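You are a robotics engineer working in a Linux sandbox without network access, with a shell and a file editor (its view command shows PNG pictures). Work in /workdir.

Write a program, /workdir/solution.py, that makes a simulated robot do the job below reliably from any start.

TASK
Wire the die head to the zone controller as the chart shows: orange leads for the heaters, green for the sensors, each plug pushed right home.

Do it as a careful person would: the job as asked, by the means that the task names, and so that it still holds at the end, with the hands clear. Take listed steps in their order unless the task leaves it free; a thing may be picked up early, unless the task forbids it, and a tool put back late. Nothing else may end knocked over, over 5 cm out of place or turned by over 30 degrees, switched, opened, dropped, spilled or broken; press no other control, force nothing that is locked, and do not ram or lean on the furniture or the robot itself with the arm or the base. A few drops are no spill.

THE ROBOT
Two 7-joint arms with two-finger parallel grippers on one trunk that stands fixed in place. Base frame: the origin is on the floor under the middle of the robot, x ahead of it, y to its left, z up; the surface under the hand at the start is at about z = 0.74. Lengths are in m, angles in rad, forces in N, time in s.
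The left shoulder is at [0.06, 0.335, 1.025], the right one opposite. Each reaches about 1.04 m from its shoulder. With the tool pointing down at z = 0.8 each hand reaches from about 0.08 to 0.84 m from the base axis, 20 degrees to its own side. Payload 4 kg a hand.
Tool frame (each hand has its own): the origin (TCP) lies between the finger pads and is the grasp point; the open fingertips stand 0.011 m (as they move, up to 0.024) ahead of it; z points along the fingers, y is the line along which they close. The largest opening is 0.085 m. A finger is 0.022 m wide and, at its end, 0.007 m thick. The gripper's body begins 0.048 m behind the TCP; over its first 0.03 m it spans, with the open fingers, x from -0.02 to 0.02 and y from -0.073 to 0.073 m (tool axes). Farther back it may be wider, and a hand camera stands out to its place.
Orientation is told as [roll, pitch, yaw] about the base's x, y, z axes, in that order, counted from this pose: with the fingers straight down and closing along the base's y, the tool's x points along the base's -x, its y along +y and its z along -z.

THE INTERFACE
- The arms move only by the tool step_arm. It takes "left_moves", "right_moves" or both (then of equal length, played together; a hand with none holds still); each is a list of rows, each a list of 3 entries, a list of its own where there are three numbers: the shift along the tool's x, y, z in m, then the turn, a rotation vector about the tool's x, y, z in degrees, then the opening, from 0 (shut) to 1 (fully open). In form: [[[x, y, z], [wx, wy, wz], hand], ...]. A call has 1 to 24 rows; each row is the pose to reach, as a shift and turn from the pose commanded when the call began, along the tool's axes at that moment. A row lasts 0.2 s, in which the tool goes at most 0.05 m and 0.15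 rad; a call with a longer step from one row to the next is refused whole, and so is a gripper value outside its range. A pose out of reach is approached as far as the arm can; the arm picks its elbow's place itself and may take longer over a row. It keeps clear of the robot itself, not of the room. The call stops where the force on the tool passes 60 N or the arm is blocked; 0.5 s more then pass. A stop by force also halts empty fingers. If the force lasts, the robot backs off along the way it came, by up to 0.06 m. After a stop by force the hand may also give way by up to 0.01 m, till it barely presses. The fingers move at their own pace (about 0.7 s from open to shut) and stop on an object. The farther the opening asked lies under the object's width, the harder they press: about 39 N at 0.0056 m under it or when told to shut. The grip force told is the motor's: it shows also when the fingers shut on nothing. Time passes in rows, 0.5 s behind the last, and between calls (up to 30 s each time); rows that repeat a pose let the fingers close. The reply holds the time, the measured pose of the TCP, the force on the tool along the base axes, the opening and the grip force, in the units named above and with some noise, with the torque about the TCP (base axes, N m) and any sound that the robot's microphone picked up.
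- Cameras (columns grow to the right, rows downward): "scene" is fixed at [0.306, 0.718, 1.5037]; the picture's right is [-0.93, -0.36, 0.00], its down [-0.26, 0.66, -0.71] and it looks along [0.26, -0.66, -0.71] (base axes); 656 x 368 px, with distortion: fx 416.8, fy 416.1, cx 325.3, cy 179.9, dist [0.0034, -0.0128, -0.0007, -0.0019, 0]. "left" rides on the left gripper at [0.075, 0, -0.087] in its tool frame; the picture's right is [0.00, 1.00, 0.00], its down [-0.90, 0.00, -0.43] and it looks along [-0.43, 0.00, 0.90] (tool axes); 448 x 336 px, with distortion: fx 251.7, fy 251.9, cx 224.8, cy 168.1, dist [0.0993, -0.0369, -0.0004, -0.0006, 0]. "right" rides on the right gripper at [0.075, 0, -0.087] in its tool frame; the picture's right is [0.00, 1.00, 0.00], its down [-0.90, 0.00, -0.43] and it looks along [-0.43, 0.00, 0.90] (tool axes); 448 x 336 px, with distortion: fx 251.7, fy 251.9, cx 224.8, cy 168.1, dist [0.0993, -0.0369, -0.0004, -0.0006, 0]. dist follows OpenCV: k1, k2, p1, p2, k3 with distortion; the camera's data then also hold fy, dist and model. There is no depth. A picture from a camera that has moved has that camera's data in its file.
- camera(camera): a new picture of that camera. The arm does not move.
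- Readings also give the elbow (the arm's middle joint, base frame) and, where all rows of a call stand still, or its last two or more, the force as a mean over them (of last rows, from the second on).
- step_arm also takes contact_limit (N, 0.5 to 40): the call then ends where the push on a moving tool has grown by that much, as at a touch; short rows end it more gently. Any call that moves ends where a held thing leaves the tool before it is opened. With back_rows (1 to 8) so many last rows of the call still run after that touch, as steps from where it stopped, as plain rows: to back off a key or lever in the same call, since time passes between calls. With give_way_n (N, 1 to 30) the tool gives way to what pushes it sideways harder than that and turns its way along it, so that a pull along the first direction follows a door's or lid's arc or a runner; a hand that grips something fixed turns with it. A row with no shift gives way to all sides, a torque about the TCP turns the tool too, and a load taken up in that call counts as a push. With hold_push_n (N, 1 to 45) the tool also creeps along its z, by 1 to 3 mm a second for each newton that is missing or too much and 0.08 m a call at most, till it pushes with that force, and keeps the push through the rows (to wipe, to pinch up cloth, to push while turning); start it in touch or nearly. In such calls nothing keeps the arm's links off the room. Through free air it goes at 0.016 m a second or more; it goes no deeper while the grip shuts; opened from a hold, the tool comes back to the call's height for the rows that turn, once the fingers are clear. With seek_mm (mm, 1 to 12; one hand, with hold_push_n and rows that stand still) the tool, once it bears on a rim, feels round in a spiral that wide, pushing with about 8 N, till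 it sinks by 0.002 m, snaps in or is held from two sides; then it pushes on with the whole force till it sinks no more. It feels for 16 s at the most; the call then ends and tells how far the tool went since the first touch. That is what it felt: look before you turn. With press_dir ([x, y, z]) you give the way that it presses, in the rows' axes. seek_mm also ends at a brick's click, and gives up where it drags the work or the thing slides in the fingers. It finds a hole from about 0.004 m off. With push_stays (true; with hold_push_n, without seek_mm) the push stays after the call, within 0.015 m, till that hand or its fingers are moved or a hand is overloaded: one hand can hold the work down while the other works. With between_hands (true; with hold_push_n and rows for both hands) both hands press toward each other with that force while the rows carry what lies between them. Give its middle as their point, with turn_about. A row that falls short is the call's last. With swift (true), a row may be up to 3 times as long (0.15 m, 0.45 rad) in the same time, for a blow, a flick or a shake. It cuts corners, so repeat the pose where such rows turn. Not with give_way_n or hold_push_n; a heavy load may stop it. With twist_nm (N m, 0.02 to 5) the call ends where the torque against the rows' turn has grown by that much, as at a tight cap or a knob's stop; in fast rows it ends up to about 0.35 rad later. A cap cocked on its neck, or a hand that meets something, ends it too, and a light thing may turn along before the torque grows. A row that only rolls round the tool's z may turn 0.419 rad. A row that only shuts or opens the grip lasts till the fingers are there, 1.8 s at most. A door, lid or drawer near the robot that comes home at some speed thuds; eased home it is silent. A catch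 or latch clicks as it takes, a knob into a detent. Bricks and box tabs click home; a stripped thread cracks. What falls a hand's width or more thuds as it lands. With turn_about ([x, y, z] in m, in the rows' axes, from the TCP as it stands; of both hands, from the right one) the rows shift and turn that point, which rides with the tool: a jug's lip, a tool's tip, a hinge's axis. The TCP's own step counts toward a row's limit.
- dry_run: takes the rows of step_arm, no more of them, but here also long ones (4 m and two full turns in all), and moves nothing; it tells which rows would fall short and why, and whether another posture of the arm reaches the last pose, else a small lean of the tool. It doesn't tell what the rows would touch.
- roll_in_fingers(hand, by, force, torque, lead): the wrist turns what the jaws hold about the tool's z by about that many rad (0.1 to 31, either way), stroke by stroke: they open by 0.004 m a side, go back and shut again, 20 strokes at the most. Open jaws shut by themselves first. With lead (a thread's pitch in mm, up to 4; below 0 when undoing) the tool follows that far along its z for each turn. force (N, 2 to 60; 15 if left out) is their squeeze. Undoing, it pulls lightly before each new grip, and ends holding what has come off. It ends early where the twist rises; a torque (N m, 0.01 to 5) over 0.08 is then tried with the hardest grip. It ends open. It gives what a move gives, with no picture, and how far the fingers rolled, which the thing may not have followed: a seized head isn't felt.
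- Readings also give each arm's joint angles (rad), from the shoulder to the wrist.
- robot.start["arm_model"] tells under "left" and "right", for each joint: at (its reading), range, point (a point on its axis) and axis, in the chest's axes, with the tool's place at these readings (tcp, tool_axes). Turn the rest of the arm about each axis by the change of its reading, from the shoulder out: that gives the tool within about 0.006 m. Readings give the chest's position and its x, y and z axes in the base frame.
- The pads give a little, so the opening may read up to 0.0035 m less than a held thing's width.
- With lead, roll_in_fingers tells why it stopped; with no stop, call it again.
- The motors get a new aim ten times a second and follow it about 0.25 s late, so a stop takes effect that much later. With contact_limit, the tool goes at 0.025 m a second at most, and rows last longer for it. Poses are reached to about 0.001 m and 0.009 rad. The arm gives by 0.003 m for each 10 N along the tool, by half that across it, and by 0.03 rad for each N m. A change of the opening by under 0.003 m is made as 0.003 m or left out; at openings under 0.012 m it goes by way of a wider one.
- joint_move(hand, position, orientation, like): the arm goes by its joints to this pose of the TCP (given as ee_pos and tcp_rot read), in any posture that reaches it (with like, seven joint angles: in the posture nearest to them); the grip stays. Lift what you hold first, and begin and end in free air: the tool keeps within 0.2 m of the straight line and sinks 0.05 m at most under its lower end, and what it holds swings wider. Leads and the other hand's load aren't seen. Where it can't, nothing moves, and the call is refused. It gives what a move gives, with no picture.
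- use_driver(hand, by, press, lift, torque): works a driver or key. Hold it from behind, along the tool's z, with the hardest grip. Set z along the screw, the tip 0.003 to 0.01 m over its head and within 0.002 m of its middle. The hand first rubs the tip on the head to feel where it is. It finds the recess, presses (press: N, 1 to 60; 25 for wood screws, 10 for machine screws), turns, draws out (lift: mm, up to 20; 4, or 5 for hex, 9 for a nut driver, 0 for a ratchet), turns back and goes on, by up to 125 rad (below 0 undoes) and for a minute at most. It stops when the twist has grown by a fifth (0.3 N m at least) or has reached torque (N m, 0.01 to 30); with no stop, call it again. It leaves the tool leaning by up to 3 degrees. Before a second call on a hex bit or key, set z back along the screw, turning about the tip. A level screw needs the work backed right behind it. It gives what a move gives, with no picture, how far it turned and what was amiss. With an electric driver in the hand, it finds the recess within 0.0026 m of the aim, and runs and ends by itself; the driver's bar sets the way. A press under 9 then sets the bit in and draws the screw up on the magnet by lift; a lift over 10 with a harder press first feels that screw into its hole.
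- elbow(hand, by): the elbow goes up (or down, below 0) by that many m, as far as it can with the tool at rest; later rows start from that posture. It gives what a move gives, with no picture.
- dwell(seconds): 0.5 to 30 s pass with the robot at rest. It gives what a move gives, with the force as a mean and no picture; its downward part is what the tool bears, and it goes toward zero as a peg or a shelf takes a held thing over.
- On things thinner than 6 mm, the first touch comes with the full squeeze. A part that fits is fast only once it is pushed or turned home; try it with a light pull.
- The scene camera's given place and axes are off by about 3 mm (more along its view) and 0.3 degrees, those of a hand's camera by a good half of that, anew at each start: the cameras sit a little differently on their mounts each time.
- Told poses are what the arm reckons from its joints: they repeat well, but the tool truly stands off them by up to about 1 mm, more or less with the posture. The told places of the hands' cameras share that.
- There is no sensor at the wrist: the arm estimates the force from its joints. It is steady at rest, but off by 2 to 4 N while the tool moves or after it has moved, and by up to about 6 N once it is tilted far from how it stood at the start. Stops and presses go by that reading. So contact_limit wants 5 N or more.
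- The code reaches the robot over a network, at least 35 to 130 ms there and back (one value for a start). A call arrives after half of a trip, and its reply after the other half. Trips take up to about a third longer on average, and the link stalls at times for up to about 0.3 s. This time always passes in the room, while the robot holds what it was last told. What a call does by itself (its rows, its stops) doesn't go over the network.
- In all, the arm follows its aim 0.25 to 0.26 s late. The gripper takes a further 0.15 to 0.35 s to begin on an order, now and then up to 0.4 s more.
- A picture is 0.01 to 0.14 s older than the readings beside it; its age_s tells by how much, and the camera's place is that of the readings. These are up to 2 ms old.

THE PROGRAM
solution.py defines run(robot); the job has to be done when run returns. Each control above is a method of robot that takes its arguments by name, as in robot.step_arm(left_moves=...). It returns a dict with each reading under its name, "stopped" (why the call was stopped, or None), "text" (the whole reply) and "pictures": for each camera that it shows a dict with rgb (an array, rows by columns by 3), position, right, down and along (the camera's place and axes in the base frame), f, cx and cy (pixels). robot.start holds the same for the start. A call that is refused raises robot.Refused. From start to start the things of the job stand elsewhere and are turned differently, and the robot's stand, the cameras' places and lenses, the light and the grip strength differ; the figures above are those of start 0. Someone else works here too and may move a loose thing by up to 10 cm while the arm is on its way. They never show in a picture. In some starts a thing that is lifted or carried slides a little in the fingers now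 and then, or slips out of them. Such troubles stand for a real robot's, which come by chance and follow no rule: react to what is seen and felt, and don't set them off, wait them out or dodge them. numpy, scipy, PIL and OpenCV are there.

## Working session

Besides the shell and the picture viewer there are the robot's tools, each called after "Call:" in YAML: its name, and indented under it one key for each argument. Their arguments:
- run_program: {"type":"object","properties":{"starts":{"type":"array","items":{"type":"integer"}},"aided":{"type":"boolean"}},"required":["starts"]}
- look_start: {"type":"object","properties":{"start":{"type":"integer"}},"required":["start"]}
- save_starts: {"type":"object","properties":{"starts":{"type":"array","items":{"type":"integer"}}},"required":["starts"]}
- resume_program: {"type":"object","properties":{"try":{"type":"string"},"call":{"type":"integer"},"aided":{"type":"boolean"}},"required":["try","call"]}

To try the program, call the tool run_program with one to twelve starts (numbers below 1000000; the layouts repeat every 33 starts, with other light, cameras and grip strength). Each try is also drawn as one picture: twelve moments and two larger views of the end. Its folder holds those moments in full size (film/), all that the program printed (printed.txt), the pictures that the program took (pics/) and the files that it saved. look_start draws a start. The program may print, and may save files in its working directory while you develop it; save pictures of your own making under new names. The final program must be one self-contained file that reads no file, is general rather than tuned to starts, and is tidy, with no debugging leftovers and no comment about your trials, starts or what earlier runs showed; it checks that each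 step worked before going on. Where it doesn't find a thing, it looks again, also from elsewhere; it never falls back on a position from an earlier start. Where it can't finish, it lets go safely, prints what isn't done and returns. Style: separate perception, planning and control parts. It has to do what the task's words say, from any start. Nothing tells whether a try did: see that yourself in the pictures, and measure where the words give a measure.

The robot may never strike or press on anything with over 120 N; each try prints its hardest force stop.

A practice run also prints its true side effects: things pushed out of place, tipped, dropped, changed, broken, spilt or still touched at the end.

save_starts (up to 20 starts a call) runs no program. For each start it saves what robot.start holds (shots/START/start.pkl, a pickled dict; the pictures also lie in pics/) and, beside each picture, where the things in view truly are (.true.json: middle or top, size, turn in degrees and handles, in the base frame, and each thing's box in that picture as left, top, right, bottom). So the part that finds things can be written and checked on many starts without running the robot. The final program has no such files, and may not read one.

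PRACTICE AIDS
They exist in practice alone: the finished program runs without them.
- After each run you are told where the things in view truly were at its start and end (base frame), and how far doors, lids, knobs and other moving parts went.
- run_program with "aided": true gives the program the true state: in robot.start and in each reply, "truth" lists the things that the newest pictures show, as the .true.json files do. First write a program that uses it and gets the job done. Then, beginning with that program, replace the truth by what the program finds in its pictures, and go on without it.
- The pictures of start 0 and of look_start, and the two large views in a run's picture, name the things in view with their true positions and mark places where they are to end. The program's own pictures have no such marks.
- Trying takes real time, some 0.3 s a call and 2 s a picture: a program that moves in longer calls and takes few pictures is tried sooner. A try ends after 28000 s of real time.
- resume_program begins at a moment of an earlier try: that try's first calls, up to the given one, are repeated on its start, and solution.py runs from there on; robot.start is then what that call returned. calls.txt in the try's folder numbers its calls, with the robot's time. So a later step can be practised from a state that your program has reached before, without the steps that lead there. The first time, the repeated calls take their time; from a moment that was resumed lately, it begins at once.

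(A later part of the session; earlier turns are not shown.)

```bash
cd /workdir; cat dev/src/30_plugs.py
```

```text
# ----------------------------------------------------------------------------------------------------------------------
# Perception: plugs
# ----------------------------------------------------------------------------------------------------------------------

@dataclass(eq=False)
class Sighting:
    """A plug as seen in a view. `misfit` is near 0 where the picture shows just its outline."""
    kind: Kind
    pose: Pose
    misfit: float
    view: View

    def is_at(self, kind, place):
        return kind is self.kind and np.linalg.norm(place - self.pose.position) < 0.016


class PlugPatch:
    """The part of a view round one plug, for comparing with the plug's outline at trial poses."""

    def __init__(self, view, kind, place):
        self.view, self.kind = view, kind
        self.pixel_size = view.pose.to_local(place)[2] / view.focal[0]
        self.stride, pixels = self.pick_pixels(np.round(view.project(place)).astype(int), int(0.034 / self.pixel_size))
        pixels = pixels[np.all((pixels >= 0) & (pixels < view.grey.shape[::-1]), axis=1)]
        self.pixels = pixels[view.clear[pixels[:, 1], pixels[:, 0]] > 0.5]
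        at = self.pixels[:, 1], self.pixels[:, 0]
        self.colour = colour_share(view.warmth[at], kind)
        self.uncovered = np.maximum(1.0 - 0.8 * view.tinged[kind.other][at], self.colour)
        self.brightness = np.percentile(np.r_[view.grey[at], 0], 70) + 1.0

    def pick_pixels(self, middle, reach):
        stride = max(1, reach // 22)
        ticks = np.arange(-reach, reach + 1, stride)
        return stride, middle + np.stack(np.meshgrid(ticks, ticks), -1).reshape(-1, 2)

    def depth_in(self, corners):
        """How many pixels each pixel lies inside the outline of this convex body, and the outline's area."""
        outline = cv2.convexHull(self.view.project(corners).astype(np.float32))[:, 0]
        edges = np.roll(outline, -1, axis=0) - outline
        inward = edges[:, ::-1] * (-1, 1) / (np.linalg.norm(edges, axis=1, keepdims=True) + 1e-9)
        return (self.pixels @ inward.T - np.sum(outline * inward, axis=1)).min(axis=1), cv2.contourArea(outline)

    def weights(self, depth):
        """How much each pixel counts: not far outside the outline, and little where another colour lies over it."""
        return self.uncovered * np.clip(2.0 + depth * self.pixel_size / 0.003, 0.0, 1.0)

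    def misses(self, pose):
        """Each pixel's difference from a plug's body at this pose."""
        depth, area = self.depth_in(pose.to_base(plug_body(self.kind)))
        on_body = np.clip(0.7 + depth / (1.0 + self.stride), 0.0, 1.0)
        return self.weights(depth) * (self.colour - on_body) * self.stride / np.sqrt(area + 1.0)

    def share_in_view(self, pose):
        depth, area = self.depth_in(pose.to_base(plug_body(self.kind)))
        return np.clip(0.7 + depth / (1.0 + self.stride), 0.0, 1.0).sum() * self.stride ** 2 / (area + 1.0)

    def outline_misfit(self, pose):
        return float(np.sum(self.misses(pose) ** 2))

    def tail_misfit(self, pose):
        """From 0 to 1, how little the view shows of a black boot behind the plug and of a cord that leaves it."""
        view, kind = self.view, self.kind
        boot = pose.to_base(np.outer(kind.half_length + np.array([0.003, 0.005, 0.007]), [-1, 0, 0])) + 0.002 * UP
        cord = pose.to_base([-kind.tail_length, 0, 0]) - np.array(
            [np.outer(np.linspace(0.004, 0.022, 7), turned(bend) @ pose.axes[:, 0])
             for bend in np.linspace(-0.4, 0.4, 9)])
        pale = np.clip(2.5 * view.sample(view.grey, boot) / self.brightness - 1.0, 0.0, 1.0)
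        bare = 1.0 - colour_share(view.sample(view.warmth, cord), kind)
        return (self.unless_hidden(boot, pale).mean() + self.unless_hidden(cord, bare).mean(axis=1).min()) / 2

    def unless_hidden(self, points, doubts):
        """The doubts, made middling where something covers the points."""
        is_covered = colour_share(self.view.sample(self.view.warmth, points), self.kind.other) > 0.9
        return np.where(self.view.sees(points) & ~is_covered, doubts, 0.5)

    def pins_behind(self, pose):
        """From 0 to 1, how clearly two brass pins show to either side of where a sensor plug's boot should be."""
        if self.kind is not SENSOR:
            return 0.0
        lines = [[(-SENSOR.half_length - x, y, 0.0) for x in (0.004, 0.006, 0.008, 0.01)] for y in (*SENSOR.pins, 0.0)]
        *pins, between = np.clip(self.view.sample(self.view.warmth, pose.to_base(lines)), 0.0, 0.4).mean(axis=1)
        return np.clip((min(pins) - between - 0.02) / 0.1, 0.0, 1.0)

    def end_misfit(self, pose):
        return 0.4 * self.tail_misfit(pose) + 0.25 * self.pins_behind(pose)

    def misfit(self, pose):
        return self.outline_misfit(pose) + max(0.0, 0.9 - self.share_in_view(pose)) + self.end_misfit(pose)

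    def sighting(self, pose):
        return Sighting(self.kind, pose, self.misfit(pose), self.view)


class HeldPatch(PlugPatch):
    """A strip along a plug between the fingers. The place of the black boot in its outline shows how it is pitched."""

    def pick_pixels(self, middle, reach):
        half_width = int(0.0065 / self.pixel_size)
        ticks = np.arange(-half_width, half_width + 1), np.arange(-reach, reach + 1)
        return 1, middle + np.stack(np.meshgrid(*ticks), -1).reshape(-1, 2)

    def misses(self, pose):
        depths = [self.depth_in(pose.to_base(part))[0] for part in (plug_body(self.kind), *plug_tail(self.kind))]
        body, boot, cord = [np.clip(edge + depth / 2.5, 0.0, 1.0) for depth, edge in zip(depths, (0.8, 0.1, 0.8))]
        backdrop = self.colour * (self.pixels[:, 1] < self.pixels[:, 1].mean())
        coloured = np.maximum(np.maximum(body, backdrop) * (1.0 - boot), cord)
        return self.weights(np.max(depths, axis=0)) * (self.colour - coloured) * self.pixel_size / 0.018


def nudged(pose, change):
    """The pose after a shift along its x, y and z, a turn about the vertical, a pitch and a roll."""
    return Pose(pose.position + turned(pose.yaw) @ change[:3],
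                turned(change[3] + pose.yaw, change[4]) @ turned(-pose.yaw) @ pose.axes @ turned(roll=change[5]))


def fit_plug(patches, guess, stiffness=0.01, x=0.0, y=0.0, z=0.0, yaw=0.0, pitch=0.0, roll=0.0):
    """The pose that fits the patches best. It differs from the guess in the given ways, by about the given amounts."""
    spreads = np.diag([x, y, z, yaw, pitch, roll])
    spreads = spreads[spreads.any(axis=1)]

    def misses(changes):
        pose = nudged(guess, changes @ spreads)
        return np.concatenate([patch.misses(pose) for patch in patches] + [stiffness * changes])

    def slopes(changes):
        return np.transpose([(misses(changes + step) - misses(changes - step)) / 0.1
                             for step in 0.05 * np.eye(len(spreads))])

    fit = least_squares(misses, np.zeros(len(spreads)), slopes, xtol=1e-2, ftol=1e-2, max_nfev=12)
    return nudged(guess, fit.x @ spreads)


def lying_pose(kind, place, yaw, table_z, roll=0.0):
    return Pose(np.r_[place[:2], table_z + kind.size(roll)[1] / 2], turned(yaw, roll=roll))


def is_pitched(pose):
    return abs(pose.pitch) > 0.001


def is_rolled(pose):
    return abs(pose.roll) > 0.2


def is_on_edge(pose):
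    return abs(pose.roll) > 0.8


def fit_on_level(patches, guess):
    return fit_plug(patches, guess, x=0.004, y=0.004, yaw=0.25)


def fit_lying_plug(view, kind, place, table_z):
    """The best fitting plug that lies on the table near this place, whichever way it points."""
    patch = PlugPatch(view, kind, place)
    guesses = [lying_pose(kind, place, yaw, table_z, roll)
               for roll in ([0.0] if kind.is_round else [0.0, np.pi / 2]) for yaw in np.radians(range(0, 360, 15))]
    guesses.sort(key=lambda guess: patch.outline_misfit(guess) + patch.end_misfit(guess) + 0.15 * is_on_edge(guess))
    return min((patch.sighting(fit_on_level([patch], guess)) for guess in guesses[:4]),
               key=lambda sighting: sighting.misfit + 0.15 * is_on_edge(sighting.pose))


def patches_round(views, kind, pose):
    return [PlugPatch(view, kind, pose.position) for view in views]


def mean_misfit(views, kind, pose):
    return np.mean([patch.outline_misfit(pose) + 0.3 * max(0.0, 0.9 - patch.share_in_view(pose))
                    for patch in patches_round(views, kind, pose)])


def fit_roll(views, kind, pose, table_z):
    """The best fitting pose of a lying plug, which a twisted cord may hold rolled up on an edge."""
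    pose = fit_on_level(patches_round(views, kind, pose), pose)
    if kind.is_round or not is_rolled(pose) and mean_misfit(views, kind, pose) < 0.085:
        return pose
    guesses = [lying_pose(kind, pose.position, pose.yaw, table_z, roll) for roll in np.radians(range(-75, 91, 15))]
    return min((fit_on_level(patches_round(views, kind, guess), guess) for guess in guesses),
               key=lambda fit: mean_misfit(views, kind, fit) + 0.03 * is_rolled(fit))


def sight_closely(view, kind, expected, table_z):
    """A plug in a close view: near its expected pose, unless it clearly lies another way round."""
    patch = PlugPatch(view, kind, expected.position)
    may_be_rolled = is_rolled(expected) and not is_pitched(expected)
    near = patch.sighting(fit_roll([view], kind, expected, table_z) if may_be_rolled
                          else fit_on_level([patch], expected))
    anyhow = fit_lying_plug(view, kind, expected.position, table_z)
    return anyhow if anyhow.misfit < min(near.misfit - 0.15, 0.35) and anyhow.pose.angle(near.pose) > 0.5 else near


def colour_blobs(view, kind, height):
    """Places at this height where the view shows a patch of a lead's colour that is thicker than a cord."""
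    mask = (colour_share(view.warmth, kind) * view.clear > 0.5).astype(np.uint8)
    thickness = cv2.GaussianBlur(cv2.distanceTransform(mask, cv2.DIST_L2, 5), (0, 0), 1.5)
    rows, columns = np.nonzero((thickness > 1.5) & (thickness == ndimage.maximum_filter(thickness, 5)))
    if not len(rows):
        return []
    rays = view.rays(np.c_[columns, rows].astype(float))
    depths = (height - view.pose.position[2]) / np.minimum(rays[:, 2], -1e-3)
    radii = thickness[rows, columns] * depths / view.focal[0]
    places = []
    for index in np.argsort(-radii):
        place = view.pose.position + depths[index] * rays[index]
        if (0.0045 < radii[index] < 0.02 and depths[index] < 0.8
                and all(np.linalg.norm(place - other) > 0.014 for other in places)):
            places.append(place)
    return places


def cross_check(sighting, views, table_z):
    """The sighting as all views tell it: they show if the plug lies rolled or is raised off the table by cords."""
    kind, place = sighting.kind, sighting.pose.position
    views = [view for view in views if view.sees(place) and np.linalg.norm(view.pose.position - place) < 0.5]
    if len(views) < 2:
        return sighting
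    misfit = functools.partial(mean_misfit, views, kind)
    pose = fit_roll(views, kind, sighting.pose, table_z)
    if misfit(pose) > 0.15:
        ray = sighting.view.pose.position - place
        raised = min((sighting.pose.shifted(rise * ray / ray[2]) for rise in np.arange(0.0, 0.06, 0.004)), key=misfit)
        raised = fit_plug(patches_round(views, kind, raised), raised, 0.03, 0.004, 0.004, 0.004, 0.25, 0.25,
                          0.3 * (not kind.is_round))
        is_off_table = raised.position[2] > table_z + kind.half_height + 0.009
        if is_off_table and misfit(raised) < 0.8 * misfit(pose) - 0.01:
            pose = raised
    best = min((patch.sighting(pose) for patch in patches_round(views, kind, pose)), key=lambda seen: seen.misfit)
    best.misfit = (best.misfit + misfit(pose)) / 2
    return best


def distinct(rated):
    """The best rated of each group of (rating, sighting) that show the same plug."""
    found = []
    for _, sighting in sorted(rated, key=lambda entry: entry[0]):
        if not any(other.is_at(sighting.kind, sighting.pose.position) for other in found):
            found.append(sighting)
    return found


def find_loose_plugs(views, table_z, expected, is_wanted):
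    """The plugs that lie on the table, or on cords, in these views.

    The expected plugs get the benefit of the doubt where a cord hides them in part.
    """
    rated = []
    for plug, view in itertools.product(expected, views):
        if view.sees(plug.pose.position):
            guess = lying_pose(plug.kind, plug.pose.position, plug.pose.yaw, table_z, plug.pose.roll)
            patch = PlugPatch(view, plug.kind, guess.position)
            sighting = patch.sighting(fit_on_level([patch], guess))
            rated.append((sighting.misfit - 0.08, sighting))
    blobs = [(view, kind, place) for view in views for kind in KINDS
             for place in colour_blobs(view, kind, table_z + kind.half_height) if is_wanted(kind, place)]
    for view, kind, place in sorted(blobs, key=lambda blob: np.linalg.norm(blob[2] - blob[0].pose.position)):
        if not any(seen.misfit < 0.12 and seen.is_at(kind, place) for _, seen in rated):
            sighting = fit_lying_plug(view, kind, place, table_z)
            rated.append((sighting.misfit + 0.15 * is_on_edge(sighting.pose), sighting))
    likely = distinct((rating + 0.16 * seen.view.pose.distance(seen.pose), seen) for rating, seen in rated
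                      if rating < 0.5)
    checked = [cross_check(sighting, views, table_z) for sighting in likely]
    return distinct((sighting.misfit, sighting) for sighting in checked if sighting.misfit < 0.45)


def squared(held):
    """A pose in the tool's frame as the fingers set it: midway between them, and flat against them."""
    ahead, across = held.axes[:, 0] * (1, 0, 1), np.array([0.0, 1.0, 0.0])
    ahead /= np.linalg.norm(ahead)
    return Pose(held.position * (1, 0, 1), np.c_[ahead, across, np.cross(ahead, across)])


def fit_held_plug(view, kind, held, opening):
    """A plug's pose in the tool's frame, near the expected one; None where nothing explains the fingers' opening.

    A flat plug that lay rolled jams between them on two of its edges.
    """
    is_jammed = not kind.is_round and opening > 2 * kind.half_width + 0.0014
    expected = view.tool.times(squared(held))
    patch = HeldPatch(view, kind, expected.position)
    fit = functools.partial(fit_plug, [patch], stiffness=0.02, x=0.005, y=0.001, roll=0.2 * is_jammed)
    poses = [fit(nudged(expected, (0, 0, 0, 0, pitch, roll)), pitch=0.2)
             for pitch in (0.0, -0.35, 0.35) for roll in ((-0.45, 0.45) if is_jammed else (0.0,))]
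    pose = min(poses, key=lambda pose: patch.outline_misfit(pose) + 0.06 * abs(pose.pitch - expected.pitch)
               + 3 * pose.distance(expected))
    debug("held", (expected.to_local(pose.position) * 1000).round(1), "pitch", np.degrees(pose.pitch - expected.pitch).round(1), "ROLL %.0f" % np.degrees(pose.roll - expected.roll) * is_jammed, round(patch.outline_misfit(pose), 2), versus(kind, pose))  #DBG
    if patch.outline_misfit(pose) > 0.12:
        return None if is_jammed else squared(held)
    if abs(pose.pitch - expected.pitch) < 0.11:
        pose = fit(nudged(expected, (0, 0, 0, 0, 0, (pose.roll - expected.roll) * is_jammed)))
    roll = (pose.roll - expected.roll) * is_jammed
    if is_jammed and abs(kind.size(roll)[0] - opening) > 0.0018:
        return None
    return squared(view.tool.inverse().times(pose)).times(Pose(np.zeros(3), turned(roll=roll)))
```

```bash
cd /workdir; cat dev/src/40_cords.py dev/src/50_bench.py
```

```text
# ----------------------------------------------------------------------------------------------------------------------
# Perception: cords
# ----------------------------------------------------------------------------------------------------------------------

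def find_cords(views, origin, plugs):
    """For each kind, the points that have its colour in all views, but for the plugs. `origin` lies on the table."""
    ticks = np.arange(-0.36, 0.1, 0.003), np.arange(-0.6, 0.6, 0.003), np.arange(0.002, 0.085, 0.003)
    cells = np.indices([len(tick) for tick in ticks]).reshape(3, -1).T
    points = origin.to_base(np.stack([tick[index] for tick, index in zip(ticks, cells.T)], axis=1))
    for view in views:
        empty = view.sample((view.clear > 0.5) * (1.0 - np.maximum(*view.tinged.values())), points) > 0.85
        cells, points = cells[~empty], points[~empty]
    pixels = [view.project(points) for view in views]
    cords = {}
    for kind in KINDS:
        bodies = [plug.pose.to_base(1.25 * plug_body(kind)) for plug in plugs if plug.kind is kind]
        seen = np.array([sample_at(view.clear_of(bodies), at) > 0.99 for view, at in zip(views, pixels)])
        colour = seen * np.array([sample_at(cv2.GaussianBlur(colour_share(view.warmth, kind), (0, 0), 1.0), at)
                                  for view, at in zip(views, pixels)])
        enough = (colour > 0.2).sum(axis=0) >= np.clip(seen.sum(axis=0), 2, 3)
        strength = np.zeros([len(tick) for tick in ticks], np.float32)
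        strength[tuple(cells.T)] = enough * colour.sum(axis=0) / np.maximum(seen.sum(axis=0), 1)
        strongest = ndimage.maximum_filter(strength, (3, 3, 7))
        cords[kind] = points[enough & (strength[tuple(cells.T)] > 0.85 * strongest[tuple(cells.T)])]
    return cords


def offset_to_cord(points, place, direction, reach):
    """How far to the side of a place the nearby points of a cord lie; None where there are none."""
    distances = np.linalg.norm((points - place) * (1.0, 1.0, 0.6), axis=1)
    near = distances < reach
    if not near.any():
        return None
    offset = np.average(points[near] - place, axis=0, weights=np.exp(-(distances[near] / 0.005) ** 2))
    return offset - (offset @ direction) * direction


def trace_cord(cords, kind, pose, step=0.008):
    """The line of points that a cord follows from the boot of the plug at this pose, also under other cords."""
    line, direction = [pose.to_base([-kind.tail_length, 0.0, 0.0])], -pose.axes[:, 0]
    gaps = hidden = 0
    while gaps < 4 and hidden < 12 and len(line) * step < CORD_LENGTH:
        ahead = line[-1] + step * direction
        offset = offset_to_cord(cords[kind], ahead, direction, 0.006 + 0.002 * gaps)
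        hidden = hidden + 1 if offset is None else 0
        if offset is None:
            offset = offset_to_cord(cords[kind.other], ahead + CORD_WIDTH * UP, direction, 0.005)
        gaps = gaps + 1 if offset is None else 0
        if offset is not None:
            ahead, direction = ahead + offset, direction + (0.2 if hidden else 0.5) * offset / step
            direction /= np.linalg.norm(direction)
        line.append(ahead)
    return np.array(line[:len(line) - gaps])


def cord_beside(view, kind, tool):
    """How far along a tool's y a close view shows the nearest cord of this kind; None where it shows none."""
    sides = np.arange(-0.024, 0.025, 0.001)
    lines = tool.to_base([[(x, y, 0.015) for x in np.linspace(-0.008, 0.008, 9)] for y in sides])
    shares = ndimage.gaussian_filter(colour_share(view.sample(view.warmth, lines), kind).mean(axis=1), 1.5)
    return min(sides[(shares > 0.3) & (shares == ndimage.maximum_filter(shares, 5))], key=abs, default=None)


def pairing_doubt(first, second):
    """Near 0 where two plugs lie side by side and their cords run into each other; up to 3 where nothing fits."""
    along, across, _ = np.abs(first.pose.to_local(second.pose.position))
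    apart = along / 0.05 + across / 0.3 + first.pose.angle(second.pose) / 0.5
    loose_ends = [np.linalg.norm(other.cord - plug.cord[-1], axis=1).min()
                  for plug, other in ((first, second), (second, first))]
    return min(apart, 1.5) + min(sum(loose_ends) / 0.15, 1.5)


# ----------------------------------------------------------------------------------------------------------------------
# Perception: what is known of the bench
# ----------------------------------------------------------------------------------------------------------------------

@dataclass(eq=False)
class Socket:
    """`partner` is the socket that the chart joins it to."""
    kind: Kind
    pose: Pose
    name: str
    partner: "Socket" = None
    plug: "Plug" = None
    extra_pushes: int = 0
    is_checked: bool = False

    def plug_pose(self, way_out=0.0):
        """Where its plug is, when that much short of being home."""
        return self.pose.shifted((0.0015 - self.kind.half_length - way_out) * self.pose.axes[:, 0])

    def way_out(self, pose):
        return -self.plug_pose().to_local(pose.position)[0]


@dataclass(eq=False)
class Plug:
    """`partner` is the plug at the other end of its lead, and `cord` the line that its cord is seen to follow."""
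    kind: Kind
    pose: Pose
    partner: "Plug" = None
    socket: Socket = None
    cord: np.ndarray = None
    is_seen: bool = True
    close_pose: Pose = None
    failed_grips: list = field(default_factory=list)
    times_shifted: int = 0

    def follow(self, pose):
        """Takes the pose seen from afar, but trusts an earlier close look as to which end has the pins."""
        close = self.close_pose
        is_reversed = close and close.distance(pose) < 0.008 and close.axes[:, 0] @ pose.axes[:, 0] < -0.7
        self.pose = Pose(pose.position, pose.axes @ turned(np.pi)) if is_reversed else pose

    def surface(self):
        kind = self.kind
        body = np.array(list(itertools.product(np.linspace(-1, 1, 5), (-1, 0, 1), (-1, 1))))
        ends = [[-kind.tail_length, 0.0, 0.003], [kind.half_length + kind.pin_length, 0.0, 0.0]]
        return self.pose.to_base(np.r_[body * (kind.half_length, kind.half_width, kind.half_height), ends])


class Bench:
    """The sockets, the plugs and the cords. `middle` lies between the panels, level with the sockets."""

    def __init__(self, panels, chart):
        self.panels = panels
        self.middle = panels[0].pose.toward(panels[1].pose, 0.5)
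        self.table_z = self.middle.position[2] - SOCKET_HEIGHT
        self.box_points = np.concatenate([panel.surface() for panel in panels])
        self.sockets = [Socket(socket_kind(index), panel.socket(index),
                               f"{socket_kind(index).name} socket {index // 2 + 1} of the {name}")
                        for panel, name in zip(panels, ("controller", "die head")) for index in range(SOCKET_COUNT)]
        for (zone, part), offset in itertools.product(chart, (0, 1)):
            first, second = self.sockets[2 * zone + offset], self.sockets[SOCKET_COUNT + 2 * part + offset]
            first.partner, second.partner = second, first
        self.plugs = []
        self.cords = dict.fromkeys(KINDS, np.zeros((0, 3)))

    def loose_plugs(self, kind=None):
        return [plug for plug in self.plugs if not plug.socket and kind in (None, plug.kind)]

    def solids(self):
        """Points on what stands fast: the boxes and the plugs in their sockets."""
        return np.concatenate([self.box_points] + [plug.surface() for plug in self.plugs if plug.socket])

    def across(self, pose):
        """How far something lies to the left of the middle."""
        return self.middle.to_local(pose.position)[1]

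    def is_pinned(self, plug):
        """Tells whether the loose cord of another lead lies on this plug, so that it would be carried along."""
        cords = [other.cord for other in self.loose_plugs() if other not in (plug, plug.partner)]
        x, y, z = Pose(plug.pose.position, turned(plug.pose.yaw)).to_local(np.concatenate([np.zeros((0, 3)), *cords])).T
        return bool(np.any((np.abs(x) < plug.kind.tail_length) & (np.abs(y) < plug.kind.half_width)
                           & (z > 0.002) & (z < plug.kind.half_height + 0.008)))

    def hide_fixtures(self, view):
        for panel in self.panels:
            view.cover(panel.corners())
        for plug in self.plugs:
            if plug.socket:
                view.cover(plug.pose.to_base(1.3 * plug_body(plug.kind)))

    def check_sockets(self, views):
        """Takes a plug for loose again where the views show its socket empty."""
        for socket in self.sockets:
            if socket.plug:
                back = socket.plug_pose().to_base([[-0.01, y, socket.kind.half_height] for y in (-0.005, 0.0, 0.005)])
                shares = [colour_share(view.sample(view.warmth, back), socket.kind).max()
                          for view in views if view.sees(back).all()]
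                if shares and np.median(shares) < 0.3:
                    debug("EMPTY", socket.name, shares)  #DBG
                    socket.plug.socket, socket.plug, socket.extra_pushes = None, None, 0

    def track_plugs(self, views):
        """Matches the plugs that lie in these views to the known ones. Tells whether all of them are found."""
        sightings = find_loose_plugs(views, self.table_z, self.loose_plugs(),
                                     lambda kind, place: -0.45 < self.middle.to_local(place)[0] < 0.2)
        for kind in KINDS:
            loose, seen = self.loose_plugs(kind), [sighting for sighting in sightings if sighting.kind is kind]
            costs = np.full((len(loose), len(seen) + len(loose)), 1.25)
            for (row, plug), (column, sighting) in itertools.product(enumerate(loose), enumerate(seen)):
                costs[row, column] = np.sqrt(plug.pose.distance(sighting.pose)) + 2.5 * sighting.misfit
            rows, columns = linear_sum_assignment(costs)
            for row, column in zip(rows, columns):
                loose[row].is_seen = column < len(seen)
                if loose[row].is_seen:
                    if loose[row].pose.distance(seen[column].pose) > 0.01 or seen[column].misfit > 0.25 or is_rolled(seen[column].pose): debug("moved", self.plugs.index(loose[row]), self.middle.to_local(loose[row].pose.position)[:2], self.middle.to_local(seen[column].pose.position)[:2], round(np.degrees(seen[column].pose.yaw)), seen[column].misfit, "ROLLED %.0f" % np.degrees(seen[column].pose.roll) * int(is_rolled(seen[column].pose)), "UP %.0f %.0f" % ((seen[column].pose.position[2] - self.table_z - kind.half_height) * 1000, np.degrees(seen[column].pose.pitch)) if is_pitched(seen[column].pose) else "")  #DBG
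                    loose[row].follow(seen[column].pose)
            new = [sighting for column, sighting in enumerate(seen) if column not in columns and sighting.misfit < 0.3]
            missing = SOCKET_COUNT - sum(plug.kind is kind for plug in self.plugs)
            self.plugs += [Plug(kind, sighting.pose) for sighting in sorted(new, key=lambda new: new.misfit)[:missing]]
        return len(self.plugs) == len(self.sockets) and all(plug.is_seen for plug in self.loose_plugs())

    def track_cords(self, views):
        self.cords = find_cords(views, self.middle.shifted(-SOCKET_HEIGHT * UP), self.loose_plugs())
        for plug in self.loose_plugs():
            plug.cord = trace_cord(self.cords, plug.kind, plug.pose)

    def pair_plugs(self):
        """Finds out which plugs share a lead."""
        for kind in KINDS:
            all_known = sum(plug.kind is kind for plug in self.plugs) == SOCKET_COUNT
            single = [plug for plug in self.loose_plugs(kind) if not plug.partner]
            doubts = {pair: pairing_doubt(*pair) for pair in itertools.permutations(single, 2)}
            pairings = [list(zip(order[::2], order[1::2])) for order in itertools.permutations(single)]
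            for first, second in min(pairings, key=lambda pairs: sum(doubts[pair] for pair in pairs)):
                debug("pair", self.plugs.index(first), self.plugs.index(second), round(self.across(first.pose), 3), round(self.across(second.pose), 3), doubts[first, second], len(first.cord), len(second.cord))  #DBG
                if all_known or doubts[first, second] < 1.2:
                    first.partner, second.partner = second, first


def seated_offset(view, socket):
    """How far a plug stands out of its socket and to its side, in a view from above; NaN where none is seen there."""
    view.cover(socket_plate(socket.pose))
    patch = PlugPatch(view, socket.kind, socket.plug_pose().position)
    guess = min(np.arange(-0.002, 0.014, 0.002), key=lambda out: patch.outline_misfit(socket.plug_pose(out)))
    straight = fit_plug([patch], socket.plug_pose(guess), x=0.003)
    askew = fit_plug([patch], straight, x=0.003, y=0.002, yaw=0.1)
    is_seen = patch.outline_misfit(askew) < 0.35 and patch.share_in_view(askew) > 0.3
    back = socket.pose.to_local(askew.to_base([-socket.kind.half_length, 0.0, 0.0]))
    return (socket.way_out(straight), back[1]) if is_seen else (np.nan, np.nan)


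def seated_offsets(view, sockets):
    """The same for all of a panel's sockets, less the small error of the view that they have in common."""
    offsets = np.array([seated_offset(view, socket) for socket in sockets])
    debug("inspect", (offsets.T * 1000).round(1).tolist())  #DBG
    return offsets - np.clip(np.median(np.nan_to_num(offsets), axis=0), (-0.0005, -0.002), (0.0008, 0.002))
```

```bash
cd /workdir; cat dev/src/60_plan.py
```

```text
# ----------------------------------------------------------------------------------------------------------------------
# Planning
# ----------------------------------------------------------------------------------------------------------------------

LEANS = np.radians([12.0, 22.0, 33.0])
MOST_TILT = np.radians(15.0)
SPARE_OPENING = 0.014
THUMB_OPENING = 0.011
EASY_SPAN, WIDEST_SPAN = 0.8 * CORD_LENGTH, 0.87 * CORD_LENGTH
SHIFT_COST, MOST_PREPARING_COST = 1.8, 3.4
PULL_TURNS, PULL_LENGTHS = (-1.4, -1.0, -0.6, -0.3, 0.0, 0.3, 0.6, 1.0, 1.4), (0.07, 0.11, 0.15, 0.2)
# Where the fingers may come down, ahead of and beside the place where they are to shut.
ENTRIES = ([(ahead, 0.0) for ahead in (0.0, -0.015, 0.02, -0.03, 0.035, -0.045, -0.06, -0.08, -0.1)]
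           + list(itertools.product((0.0, -0.03, -0.06), (-0.025, 0.025, -0.045, 0.045))))


@dataclass(eq=False)
class Grip:
    """A way to take hold of a plug or its cord.

    The tool comes down at `entry` from its pose, slides in under any cords that hang there, and shuts on `width`.
    """
    tool: Pose
    entry: np.ndarray
    width: float
    risk: float

    @property
    def cost(self):
        return np.interp(self.risk, (0.0, 0.35, 0.5, 1.2, 2.0, 100.0), (0.0, 0.7, 2.2, 3.6, 6.5, 200.0))

    def cost_to(self, hand, end):
        """The cost of taking hold this way and going to `end`. A cord that gets between the fingers is dragged along."""
        return self.cost + 5 * max(0.0, self.risk - 0.5) * self.tool.distance(end) + strain(hand, self.tool, end)

    @property
    def is_on_cord(self):
        return self.width == CORD_WIDTH

    def way_in(self):
        entry = self.tool.shifted(self.entry)
        return [entry.backed(0.09), entry.backed(0.02), entry, self.tool.shifted(self.entry[2] * UP), self.tool]

    def way_out(self):
        entry = self.tool.shifted(self.entry * (1, 1, 0) + 0.005 * UP)
        return [self.tool.shifted(0.005 * UP), entry, entry.backed(0.04)]


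@dataclass(eq=False)
class Move:
    """A hand takes a plug into `socket` or, with none, to a better place on the table. The tool lets go at `end`."""
    plug: Plug
    hand: str
    grip: Grip
    end: Pose
    socket: Socket
    cost: float


def pinch_pose(place, yaw, lean, width, floor):
    """The tool pose that has this place between the pads, with the fingertips just clear of the floor."""
    axes = tool_axes(yaw, lean)
    ahead = fingertip_depth(width) - (place[2] - floor - 0.0012 - 0.011 * abs(np.sin(lean))) / np.cos(lean)
    return Pose(place - ahead * axes[:, 2], axes)


def body_pinch(kind, pose, lean, yaw=0.0):
    """The tool pose that holds a plug just behind its middle, so that the fingers stay clear of the panel."""
    width, height = kind.size(pose.roll)
    place = pose.to_base([-0.004, 0.0, 0.0])
    return pinch_pose(place, pose.yaw + yaw, lean + pose.pitch * np.cos(yaw), width, place[2] - height / 2)


def corrected_pinch(grip, pose, seen):
    """The grip's tool pose for a plug that is `seen` a little off its pose.

    The tool follows a rolled plug as far as the table lets it, so that the plug sits straighter in the fingers.
    """
    tilt = 0.0 if is_on_edge(seen) or is_pitched(seen) else np.clip(seen.roll, -MOST_TILT, MOST_TILT)
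    level = Pose(np.r_[pose.position[:2], seen.position[2]], turned(pose.yaw))
    tool = carried(grip.tool, level, Pose(seen.position, turned(seen.yaw, roll=tilt)))
    return tool.backed((grip.width / 2 + 0.012) * abs(np.tan(tilt)))


def thumb_pose(socket, way_out, lean):
    """The tool pose in which the fingertips, astride the boot, touch the back of a plug in this socket."""
    axes = tool_axes(socket.pose.yaw, lean)
    back = socket.plug_pose(way_out).to_base([-socket.kind.half_length, 0.0, -0.002])
    return Pose(back - axes @ (-0.011, 0.0, fingertip_depth(THUMB_OPENING)), axes)


def strain(hand, *tools):
    """The cost of reaching these tool poses in turn: small in the middle of the arm's range and very large beyond it."""
    cost = 0.0
    for tool, yaw in zip(tools, np.abs(np.unwrap([wrapped(tool.yaw + np.pi) for tool in tools]))):
        stretch = np.linalg.norm(tool.backed(0.31).position - SHOULDER[hand])
        cost += (0.3 * stretch + 2 * max(0.0, stretch - 0.66) + 200 * max(0.0, stretch - 0.725)
                 + tool.lean * (0.3 + 20 * max(0.0, 0.49 - stretch)) + 0.1 * yaw + 10 * max(0.0, yaw - 2.2))
    return cost


def carried(tool, pose, goal):
    """Where the tool is once it has carried what it holds from `pose` to `goal`."""
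    return goal.times(pose.inverse()).times(tool)


class Surroundings:
    """What a hand has to mind near one plug: the boxes, the other plugs and the other cords.

    `coming` gives a weight to each socket whose cord may be hung up before this plug's turn.
    """

    def __init__(self, bench, plug, coming=None):
        self.table_z, self.coming = bench.table_z, coming or {}
        self.solids, self.is_pinned = bench.solids(), bench.is_pinned(plug)
        others = [other for other in bench.loose_plugs() if other is not plug]
        alike, unlike = [np.concatenate([bench.cords[kind], *[other.cord for other in others if other.kind is kind]])
                         for kind in (plug.kind, plug.kind.other)]
        self.cords = np.concatenate([alike[cKDTree(plug.cord[:26]).query(alike)[0] > 0.009], unlike])
        self.cords_from_above = cKDTree(self.cords[:, :2])
        # Just behind a seated plug, its cord can't give way.
        roots = [self.cords[np.linalg.norm(self.cords - other.pose.position, axis=1) < 0.055]
                 for other in bench.plugs if other.socket]
        self.plugs = np.concatenate([np.zeros((0, 3)), *[root[root[:, 2] > self.table_z + 0.03] for root in roots],
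                                     *[other.surface() for other in others]])

    def risk(self, tool, opening, cords):
        """0 where the hand has room, 1 where it meets a cord, more where it meets a plug or a box."""
        return (np.clip((0.006 - gripper_gap(tool, opening, cords)) / 0.006, 0.0, 1.0)
                + 2 * np.clip((0.003 - gripper_gap(tool, opening, self.plugs)) / 0.004, 0.0, 1.0)
                + 100 * (gripper_gap(tool, opening, self.solids) < 0.004))

    def drag(self, start, end):
        """How far shut fingers that go along the table between these places would drag a cord that hangs there."""
        way = (end - start)[:2]
        along, across, _ = Pose(start, turned(np.arctan2(way[1], way[0]))).to_local(self.cords).T
        heights = self.cords[:, 2] - self.table_z
        met = np.sort(along[(along > 0.005) & (heights > 0.008) & (np.abs(across) < 0.012 + 0.3 * heights)])
        return max(0.0, np.linalg.norm(way) + 0.02 - met[4]) if len(met) > 4 else 0.0

    def crossings(self, start, end):
        """How many cords lie across the straight way between these places."""
        way = np.linspace(start[:2], end[:2], int(np.linalg.norm(end - start) / 0.004))[6:]
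        return ndimage.label(self.cords_from_above.query(way)[0] < 0.006)[1]

    def best_grip(self, tool, width, height):
        """The least risky way in to this tool pose, round a thing of this width and height."""
        opening, grips = width + SPARE_OPENING, []
        if gripper_gap(tool, opening, self.solids) < 0.004:
            return Grip(tool, np.zeros(3), width, 100.0)
        low = self.cords[self.cords[:, 2] < self.table_z + height + 0.002]
        for ahead, beside in ENTRIES:
            slide = np.hypot(ahead, beside)
            risk = 5 * slide + 0.1 * (beside != 0)
            if risk < min((grip.risk for grip in grips), default=np.inf):
                entry = turned(tool.yaw + np.pi) @ (ahead, beside, height + 0.003 if beside else 0.005)
                on_the_way = max(self.risk(tool.shifted(share * entry), opening, low) for share in (0.0, 0.5))
                risk += self.risk(tool.shifted(entry), opening, self.cords) + (1 + 15 * slide) * on_the_way
                grips.append(Grip(tool, entry, width, risk))
        return min(grips, key=lambda grip: grip.risk)


def body_grips(plug, surroundings, yaw=0.0):
    grips = [surroundings.best_grip(body_pinch(plug.kind, plug.pose, lean, yaw), *plug.kind.size(plug.pose.roll))
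             for lean in LEANS]
    return [replace(grip, risk=grip.risk + surroundings.is_pinned) for grip in grips]


def pin_grips(plug, surroundings):
    """Grips on the pins, which may stand clear where another plug touches the body."""
    kind, pose = plug.kind, plug.pose
    if is_rolled(pose) or is_pitched(pose):
        return []
    place, width = pose.to_base([kind.half_length + kind.pin_length, 0.0, 0.0]), 2 * (kind.pins[-1] + kind.pin_radius)
    tools = [pinch_pose(place, pose.yaw + turn, lean, width, surroundings.table_z)
             for turn, lean in ((0.0, 0.0), (np.pi, 0.0), (np.pi, LEANS[0]))]
    grips = [surroundings.best_grip(tool, width, kind.half_height + kind.pin_radius) for tool in tools]
    return [replace(grip, risk=grip.risk + surroundings.is_pinned + 0.3) for grip in grips]


def cord_grips(plug, surroundings):
    """Grips on the cord behind a plug, the best first, each with the cord's pose and its length from the plug."""
    grips = []
    for index in range(2, min(len(plug.cord) - 2, 24), 3):
        place, way = plug.cord[index], plug.cord[index - 2] - plug.cord[index + 2]
        yaw = np.arctan2(way[1], way[0])
        length = plug.kind.tail_length + np.linalg.norm(np.diff(plug.cord[:index + 1], axis=0), axis=1).sum()
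        floor = max(surroundings.table_z - 0.001, place[2] - 0.02)
        for turn, lean in itertools.product((0.0, np.pi), (0.05, LEANS[1])):
            tool = pinch_pose(place, yaw + turn, lean, CORD_WIDTH, floor)
            grip = surroundings.best_grip(tool, CORD_WIDTH, place[2] - floor + CORD_WIDTH / 2)
            if grip.risk < 100:
                grips.append((grip, Pose(np.r_[place[:2], floor], turned(yaw)), length))
    return sorted(grips, key=lambda entry: entry[0].cost + 3 * entry[2])


def ferry_strain(kind, pose, socket):
    """The least strain with which one hand takes a plug from this pose to the socket."""
    flat = Pose(pose.position, turned(pose.yaw))
    tools = [body_pinch(kind, flat, lean) for lean in LEANS]
    return min(strain(hand, tool, carried(tool, flat, socket.plug_pose())) for hand in HANDS for tool in tools)


def lead_openings(bench, lead, socket):
    """The ways to begin a lead that is to join this socket to its partner.

    Each is a plug, its socket, the strain of taking it there, and the further cost for the whole lead. The first
    plug should not drag its partner along, nor cross it, since the twisted cord would lift the partner.
    """
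    openings = []
    for (plug, other), goal in itertools.product(itertools.permutations(lead), (socket, socket.partner)):
        side = np.sign(bench.across(plug.pose) - bench.across(other.pose))
        crossing = np.clip(1.0 - side * (bench.across(goal.pose) - bench.across(other.pose)) / 0.05, 0.0, 1.0)
        ends_twisted = side * (bench.across(goal.pose) - bench.across(goal.partner.pose)) < 0
        drag = max(0.0, goal.plug_pose().distance(other.pose) - EASY_SPAN)
        ways = plug.pose.distance(goal.pose) ** 2 + other.pose.distance(goal.partner.pose) ** 2
        cost = 4.5 * crossing + 0.4 * ends_twisted + 15 * drag + 2 * ways
        openings.append((plug, goal, min(ferry_strain(plug.kind, plug.pose, goal), 2.5),
                         cost + min(ferry_strain(plug.kind, other.pose, goal.partner), 2.5)))
    return openings


@functools.cache
def hanging_cord(socket):
    """The line along which the cord will hang from this socket to its partner, and down to the table in between."""
    first, second = (end.plug_pose().to_base([-end.kind.tail_length, 0.0, 0.0]) for end in (socket, socket.partner))
    half_span, along = (first - second) / 2, np.sin(np.linspace(-np.pi / 2, np.pi / 2, 61))[:, None]
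    bulge = np.sqrt(max(0.0, (0.444 * CORD_LENGTH) ** 2 - half_span @ half_span)) * socket.pose.axes[:, 0]
    return second + (1 + along) * half_span - (1 - along ** 2) ** 0.85 * (bulge + 0.9 * SOCKET_HEIGHT * UP)


def cover(pose, socket):
    """About 1 where the cord of this socket will hang in the way of a hand at this pose; more where it hangs low."""
    cord = hanging_cord(socket)
    nearness = np.clip((0.05 - np.linalg.norm((cord - pose.position)[:, :2], axis=1)) / 0.025, 0.0, 1.0)
    return np.max(nearness * (0.7 + 0.7 * (socket.pose.position[2] - cord[:, 2]) / SOCKET_HEIGHT))


def hindrance(plug, lead):
    """From 0 to 1, how much another lead that lies on the table is in the way of a hand at this plug."""
    points = np.concatenate([part for other in lead for part in (other.cord, other.surface())])
    opening = plug.kind.size(plug.pose.roll)[0] + SPARE_OPENING
    return np.clip((0.004 - gripper_gap(body_pinch(plug.kind, plug.pose, LEANS[0]), opening, points)) / 0.006, 0.0, 1.0)


def is_laid_on(upper, lead):
    """Tells whether a plug has been shifted onto a lead, which would sweep it along if that were hung up first."""
    below = cKDTree(np.concatenate([plug.cord[:, :2] for plug in lead]))
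    points = np.r_[upper.surface(), upper.cord[:20]][:, :2]
    return upper.times_shifted > 0 and below.query(points)[0].min() < 0.005


def lasting_trouble(bench, plug):
    """What it costs to get at a plug between cords and plugs, unless that gets easier once others have gone."""
    def trouble(one):
        costs = [min(grip.cost, 3.0) for grip in body_grips(one, Surroundings(bench, one)) if grip.risk < 100]
        return min(costs, default=0.0)

    others = [other for other in bench.loose_plugs() if other not in (plug, plug.partner)]
    if plug.failed_grips or others and hindrance(plug, others) > 0.5:
        return 0.0
    is_behind_partner = hindrance(plug, [plug.partner]) > 0.5
    return min(trouble(plug), trouble(plug.partner)) if is_behind_partner else trouble(plug)


def next_connections(bench):
    """The plugs that may go in next, each with its socket and a cost.

    A begun lead is finished first. The others get their sockets and their order so that the plugs have short ways,
    a lead that is in the way of another goes before it, and few finished cords come to hang over those that are left.
    A plug that is hard to get at is not put off for that, since it would only get harder.
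    """
    paired = [plug for plug in bench.loose_plugs() if plug.partner]
    leads = [(plug, plug.partner) for plug in paired
             if not plug.partner.socket and bench.across(plug.pose) > bench.across(plug.partner.pose)]
    sockets = bench.sockets[:SOCKET_COUNT]
    free = [socket for socket in sockets if not socket.plug and not socket.partner.plug]
    openings = {(lead, socket): lead_openings(bench, lead, socket)
                for lead, socket in itertools.product(leads, free) if lead[0].kind is socket.kind}
    covers = {(plug, socket): cover(plug.pose, socket) for plug, socket in itertools.product(paired, sockets)}
    hindrances = {(lead, other): sum(hindrance(plug, other) for plug in lead)
                  + any(is_laid_on(plug, lead) for plug in other) for lead, other in itertools.permutations(leads, 2)}
    troubles = {plug: lasting_trouble(bench, plug) for lead in leads for plug in lead}

    @functools.cache
    def totals(leads_left, sockets_left):
        """For each lead and socket that may come next, the least cost of all that is left."""
        costs = {}
        for (lead, socket), ways in openings.items():
            if lead in leads_left and socket in sockets_left:
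                over = [sum(covers[plug, taken] for taken in sockets if taken not in sockets_left) for plug in lead]
                costs[lead, socket] = (min(first + further for _, _, first, further in ways)
                                       + sum(0.5 * count + 0.4 * count ** 2 for count in over)
                                       + 1.5 * sum(hindrances[lead, other] for other in leads_left - {lead})
                                       + min(totals(leads_left - {lead}, sockets_left - {socket}).values(), default=0))
        return costs

    begun = [plug for plug in paired if plug.partner.socket]
    connections = [(plug, plug.partner.socket.partner, -7.5) for plug in begun]
    costs = totals(frozenset(leads), frozenset(free))
    for (lead, socket), total in costs.items():
        least = min(further for *_, further in openings[lead, socket])
        cost = 3 * (total - min(costs.values())) + 1.5 * sum(covers[plug, socket] for plug in begun)
        for plug, goal, _, further in openings[lead, socket]:
            is_in_the_way = any(hindrance(other, [plug]) > 0.5 for other in begun)
            order_cost = 0.3 * cost - 6.5 if is_in_the_way else cost + 0.2 * troubles[plug.partner] - troubles[plug]
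            connections.append((plug, goal, further - least + order_cost))
    return connections


def place_cost(bench, plug, socket, surroundings, pose):
    """How awkward it would be to take a plug on from this pose to its socket."""
    span = pose.distance(plug.partner.pose)
    is_twisted = ((bench.across(pose) - bench.across(plug.partner.pose))
                  * (bench.across(socket.pose) - bench.across(socket.partner.pose)) < 0)
    tool = body_pinch(plug.kind, pose, LEANS[0])
    return (2 * pose.distance(plug.pose) + ferry_strain(plug.kind, pose, socket) + 0.3 * is_twisted
            + 6 * max(0.0, span - EASY_SPAN) + 100 * (span > WIDEST_SPAN)
            + min(surroundings.risk(tool, 2 * plug.kind.half_width + 0.03, surroundings.cords), 3.0)
            + sum(weight * cover(pose, other) for other, weight in surroundings.coming.items())
            + 0.4 * surroundings.crossings(plug.pose.position, pose.position))


def tangling(bench, plug, surroundings, pose):
    """The cost of the plugs and cords over which a plug draws its own cord while it is lifted to this pose."""
    fan = np.float32([plug.pose.position, pose.position, plug.cord[:20][-1]])[:, :2].copy()
    swept = sum(np.clip(1.0 + cv2.pointPolygonTest(fan, other.pose.position[:2], True) / 0.02, 0.0, 1.0)
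                for other in bench.loose_plugs() if other is not plug)
    return (swept + 0.8 * surroundings.crossings(plug.pose.position, pose.position)
            + 6 * max(0.0, pose.distance(plug.pose) - 0.2))


def pulling_moves(bench, plug, socket, surroundings):
    """Moves that draw an awkwardly lying plug along the table by its cord."""
    moves = []
    for grip, cord, length in cord_grips(plug, surroundings)[:10]:
        pulls = []
        for turn, distance in itertools.product(PULL_TURNS, PULL_LENGTHS):
            way = heading(cord.yaw + turn)
            goal = Pose(np.r_[(cord.position - distance * way)[:2], bench.table_z + 0.004], turned(cord.yaw + turn))
            end = carried(grip.tool, cord, goal)
            if (bench.middle.to_local(goal.position)[0] > -0.32
                    and gripper_gap(end, FULL_OPENING / 2, surroundings.solids) > 0.01
                    and goal.distance(plug.partner.pose) + length < WIDEST_SPAN + 0.04):
                pose = lying_pose(plug.kind, goal.position + length * way, goal.yaw, bench.table_z)
                cost = 0.3 * abs(turn) + 16 * surroundings.drag(grip.way_out()[1].position, end.position)
                pulls.append((cost + place_cost(bench, plug, socket, surroundings, pose), end))
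        for hand in HANDS if pulls else ():
            cost, end = min(((cost + grip.cost_to(hand, end), end) for cost, end in pulls), key=lambda way: way[0])
            moves.append(Move(plug, hand, grip, end, None, cost + 0.4 + 3 * length))
    return moves


def relaying_moves(bench, plug, socket, surroundings):
    """Moves that lift an awkwardly lying plug to a better place. One that stands on edge is tipped over there."""
    grid = itertools.product(np.arange(-0.25, -0.1, 0.035), np.arange(-0.45, 0.46, 0.03))
    poses = [lying_pose(plug.kind, bench.middle.to_base([x, y, 0.0]), bench.middle.yaw, bench.table_z) for x, y in grid]
    least_way = 0.04 + 0.05 * min(plug.times_shifted, 2)
    places = [(place_cost(bench, plug, socket, surroundings, pose) + tangling(bench, plug, surroundings, pose), pose)
              for pose in poses if pose.distance(plug.pose) > least_way]
    places = sorted(places, key=lambda place: place[0])[:20]
    held = Pose(plug.pose.position, turned(plug.pose.yaw, plug.pose.pitch))
    way_down = -np.sign(plug.pose.roll) if abs(plug.pose.roll) < 1.4 else (-1) ** plug.times_shifted
    roll, rise = (0.78 * way_down, 0.02) if is_on_edge(plug.pose) else (0.0, 0.0)
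    moves = []
    for grip in body_grips(plug, surroundings) + body_grips(plug, surroundings, np.pi) + pin_grips(plug, surroundings):
        ends = [(cost + 0.3 * abs(yaw),
                 carried(grip.tool, held, Pose(pose.position + rise * UP, turned(pose.yaw + yaw, roll=roll))))
                for (cost, pose), yaw in itertools.product(places, (0.0, -1.2, 1.2))]
        for hand in HANDS if grip.risk < 100 else ():
            cost, end = min(((cost + grip.cost_to(hand, end), end) for cost, end in ends), key=lambda way: way[0])
            moves.append(Move(plug, hand, grip, end, None, cost))
    return moves


def connecting_moves(plug, socket, surroundings):
    held = Pose(plug.pose.position, turned(plug.pose.yaw, plug.pose.pitch))
    moves = []
    for grip, hand in itertools.product([] if is_on_edge(plug.pose) else body_grips(plug, surroundings), HANDS):
        end = carried(grip.tool, held, socket.plug_pose())
        moves.append(Move(plug, hand, grip, end, socket, grip.cost_to(hand, end)))
    return moves


def preparing_moves(bench, move, connections):
    """Safe shifts of the plugs that would be hard to get at once this move has hung up its cord."""
    pair = move.socket, move.socket.partner
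    moves = []
    for plug in bench.loose_plugs():
        if plug is move.plug or not plug.partner or not plug.is_seen or plug.failed_grips or plug.times_shifted > 1:
            continue
        if plug is move.plug.partner:
            socket, surroundings = move.socket.partner, Surroundings(bench, plug)
            is_at_stake = min(grip.risk for grip in body_grips(plug, surroundings)) > 0.3
        else:
            socket = next((goal for other, goal, _ in connections if other is plug and goal not in pair), None)
            later = [other for other in bench.sockets[:SOCKET_COUNT]
                     if not other.plug and socket not in (other, other.partner)]
            surroundings = Surroundings(bench, plug, {**dict.fromkeys(later, 0.4), move.socket: 3.0})
            is_at_stake = socket and cover(plug.pose, move.socket) > 0.55
        if is_at_stake:
            moves += pulling_moves(bench, plug, socket, surroundings) + relaying_moves(bench, plug, socket, surroundings)
    return [move for move in moves if move.grip.risk < 0.35 and move.cost < MOST_PREPARING_COST]


def plan_moves(bench):
    """The sensible next moves, the most promising first."""
    connections, moves = sorted(next_connections(bench), key=lambda connection: connection[2]), []
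    for plug, socket, order_cost in connections:
        if len(moves) > 12 and order_cost + 0.3 > min(move.cost for move in moves):
            break
        surroundings = Surroundings(bench, plug)
        options = connecting_moves(plug, socket, surroundings)
        if plug.failed_grips or min((move.cost for move in options), default=np.inf) > SHIFT_COST:
            options += relaying_moves(bench, plug, socket, surroundings)
            if plug.failed_grips or not options or not is_on_edge(plug.pose):
                options += pulling_moves(bench, plug, socket, surroundings)
        for move in options:
            alike = sum(0.8 + 0.5 * (np.linalg.norm(failed.entry - move.grip.entry) < 0.01)
                        for failed in plug.failed_grips if failed.tool.distance(move.grip.tool) < 0.02)
            move.cost += order_cost + alike + 0.2 * len(plug.failed_grips) + 3 * (not plug.is_seen)
            move.cost += 0.6 * alike if move.socket else 0.5 * min(plug.times_shifted, 2)
        moves += options
    moves = sorted((move for move in moves if move.cost < 20), key=lambda move: move.cost)
    if moves and moves[0].socket:
        return sorted(preparing_moves(bench, moves[0], connections), key=lambda move: move.cost)[:6] + moves
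    return moves


def easiest_push(socket):
    """The hand and the lean with which a plug in this socket is most easily pushed."""
    return min(itertools.product(HANDS, LEANS), key=lambda way: strain(way[0], thumb_pose(socket, 0.0, way[1])))


def lifted(bench, tool):
    """The pose above this one at which a plug is carried, in front of the boxes."""
    too_far = max(0.0, bench.middle.to_local(tool.position)[0] + 0.06)
    return tool.shifted((bench.table_z + 0.115 - tool.position[2]) * UP - too_far * bench.middle.axes[:, 0])


def route(bench, move):
    """The tool poses by which a move takes what it holds to just short of its end."""
    way_out = move.grip.way_out()
    if move.grip.is_on_cord:
        return [*way_out[:2], move.end.shifted(0.012 * UP)]
    if move.socket:
        over_end = move.end.shifted(0.08 * UP - 0.035 * move.socket.pose.axes[:, 0])
        return [*way_out, lifted(bench, way_out[-1]), over_end]
    return [*way_out, lifted(bench, way_out[-1]), lifted(bench, move.end), move.end.shifted(0.02 * UP)]


def survey_stations(bench, stations):
    """For each camera place (x, y, z, lean) on the left, the tool poses of the two hands, mirrored about the middle."""
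    return [{hand: [bench.middle.times(camera_at([x, SIDE[hand] * y, z], np.radians(lean)))] for hand in HANDS}
            for x, y, z, lean in stations]
```

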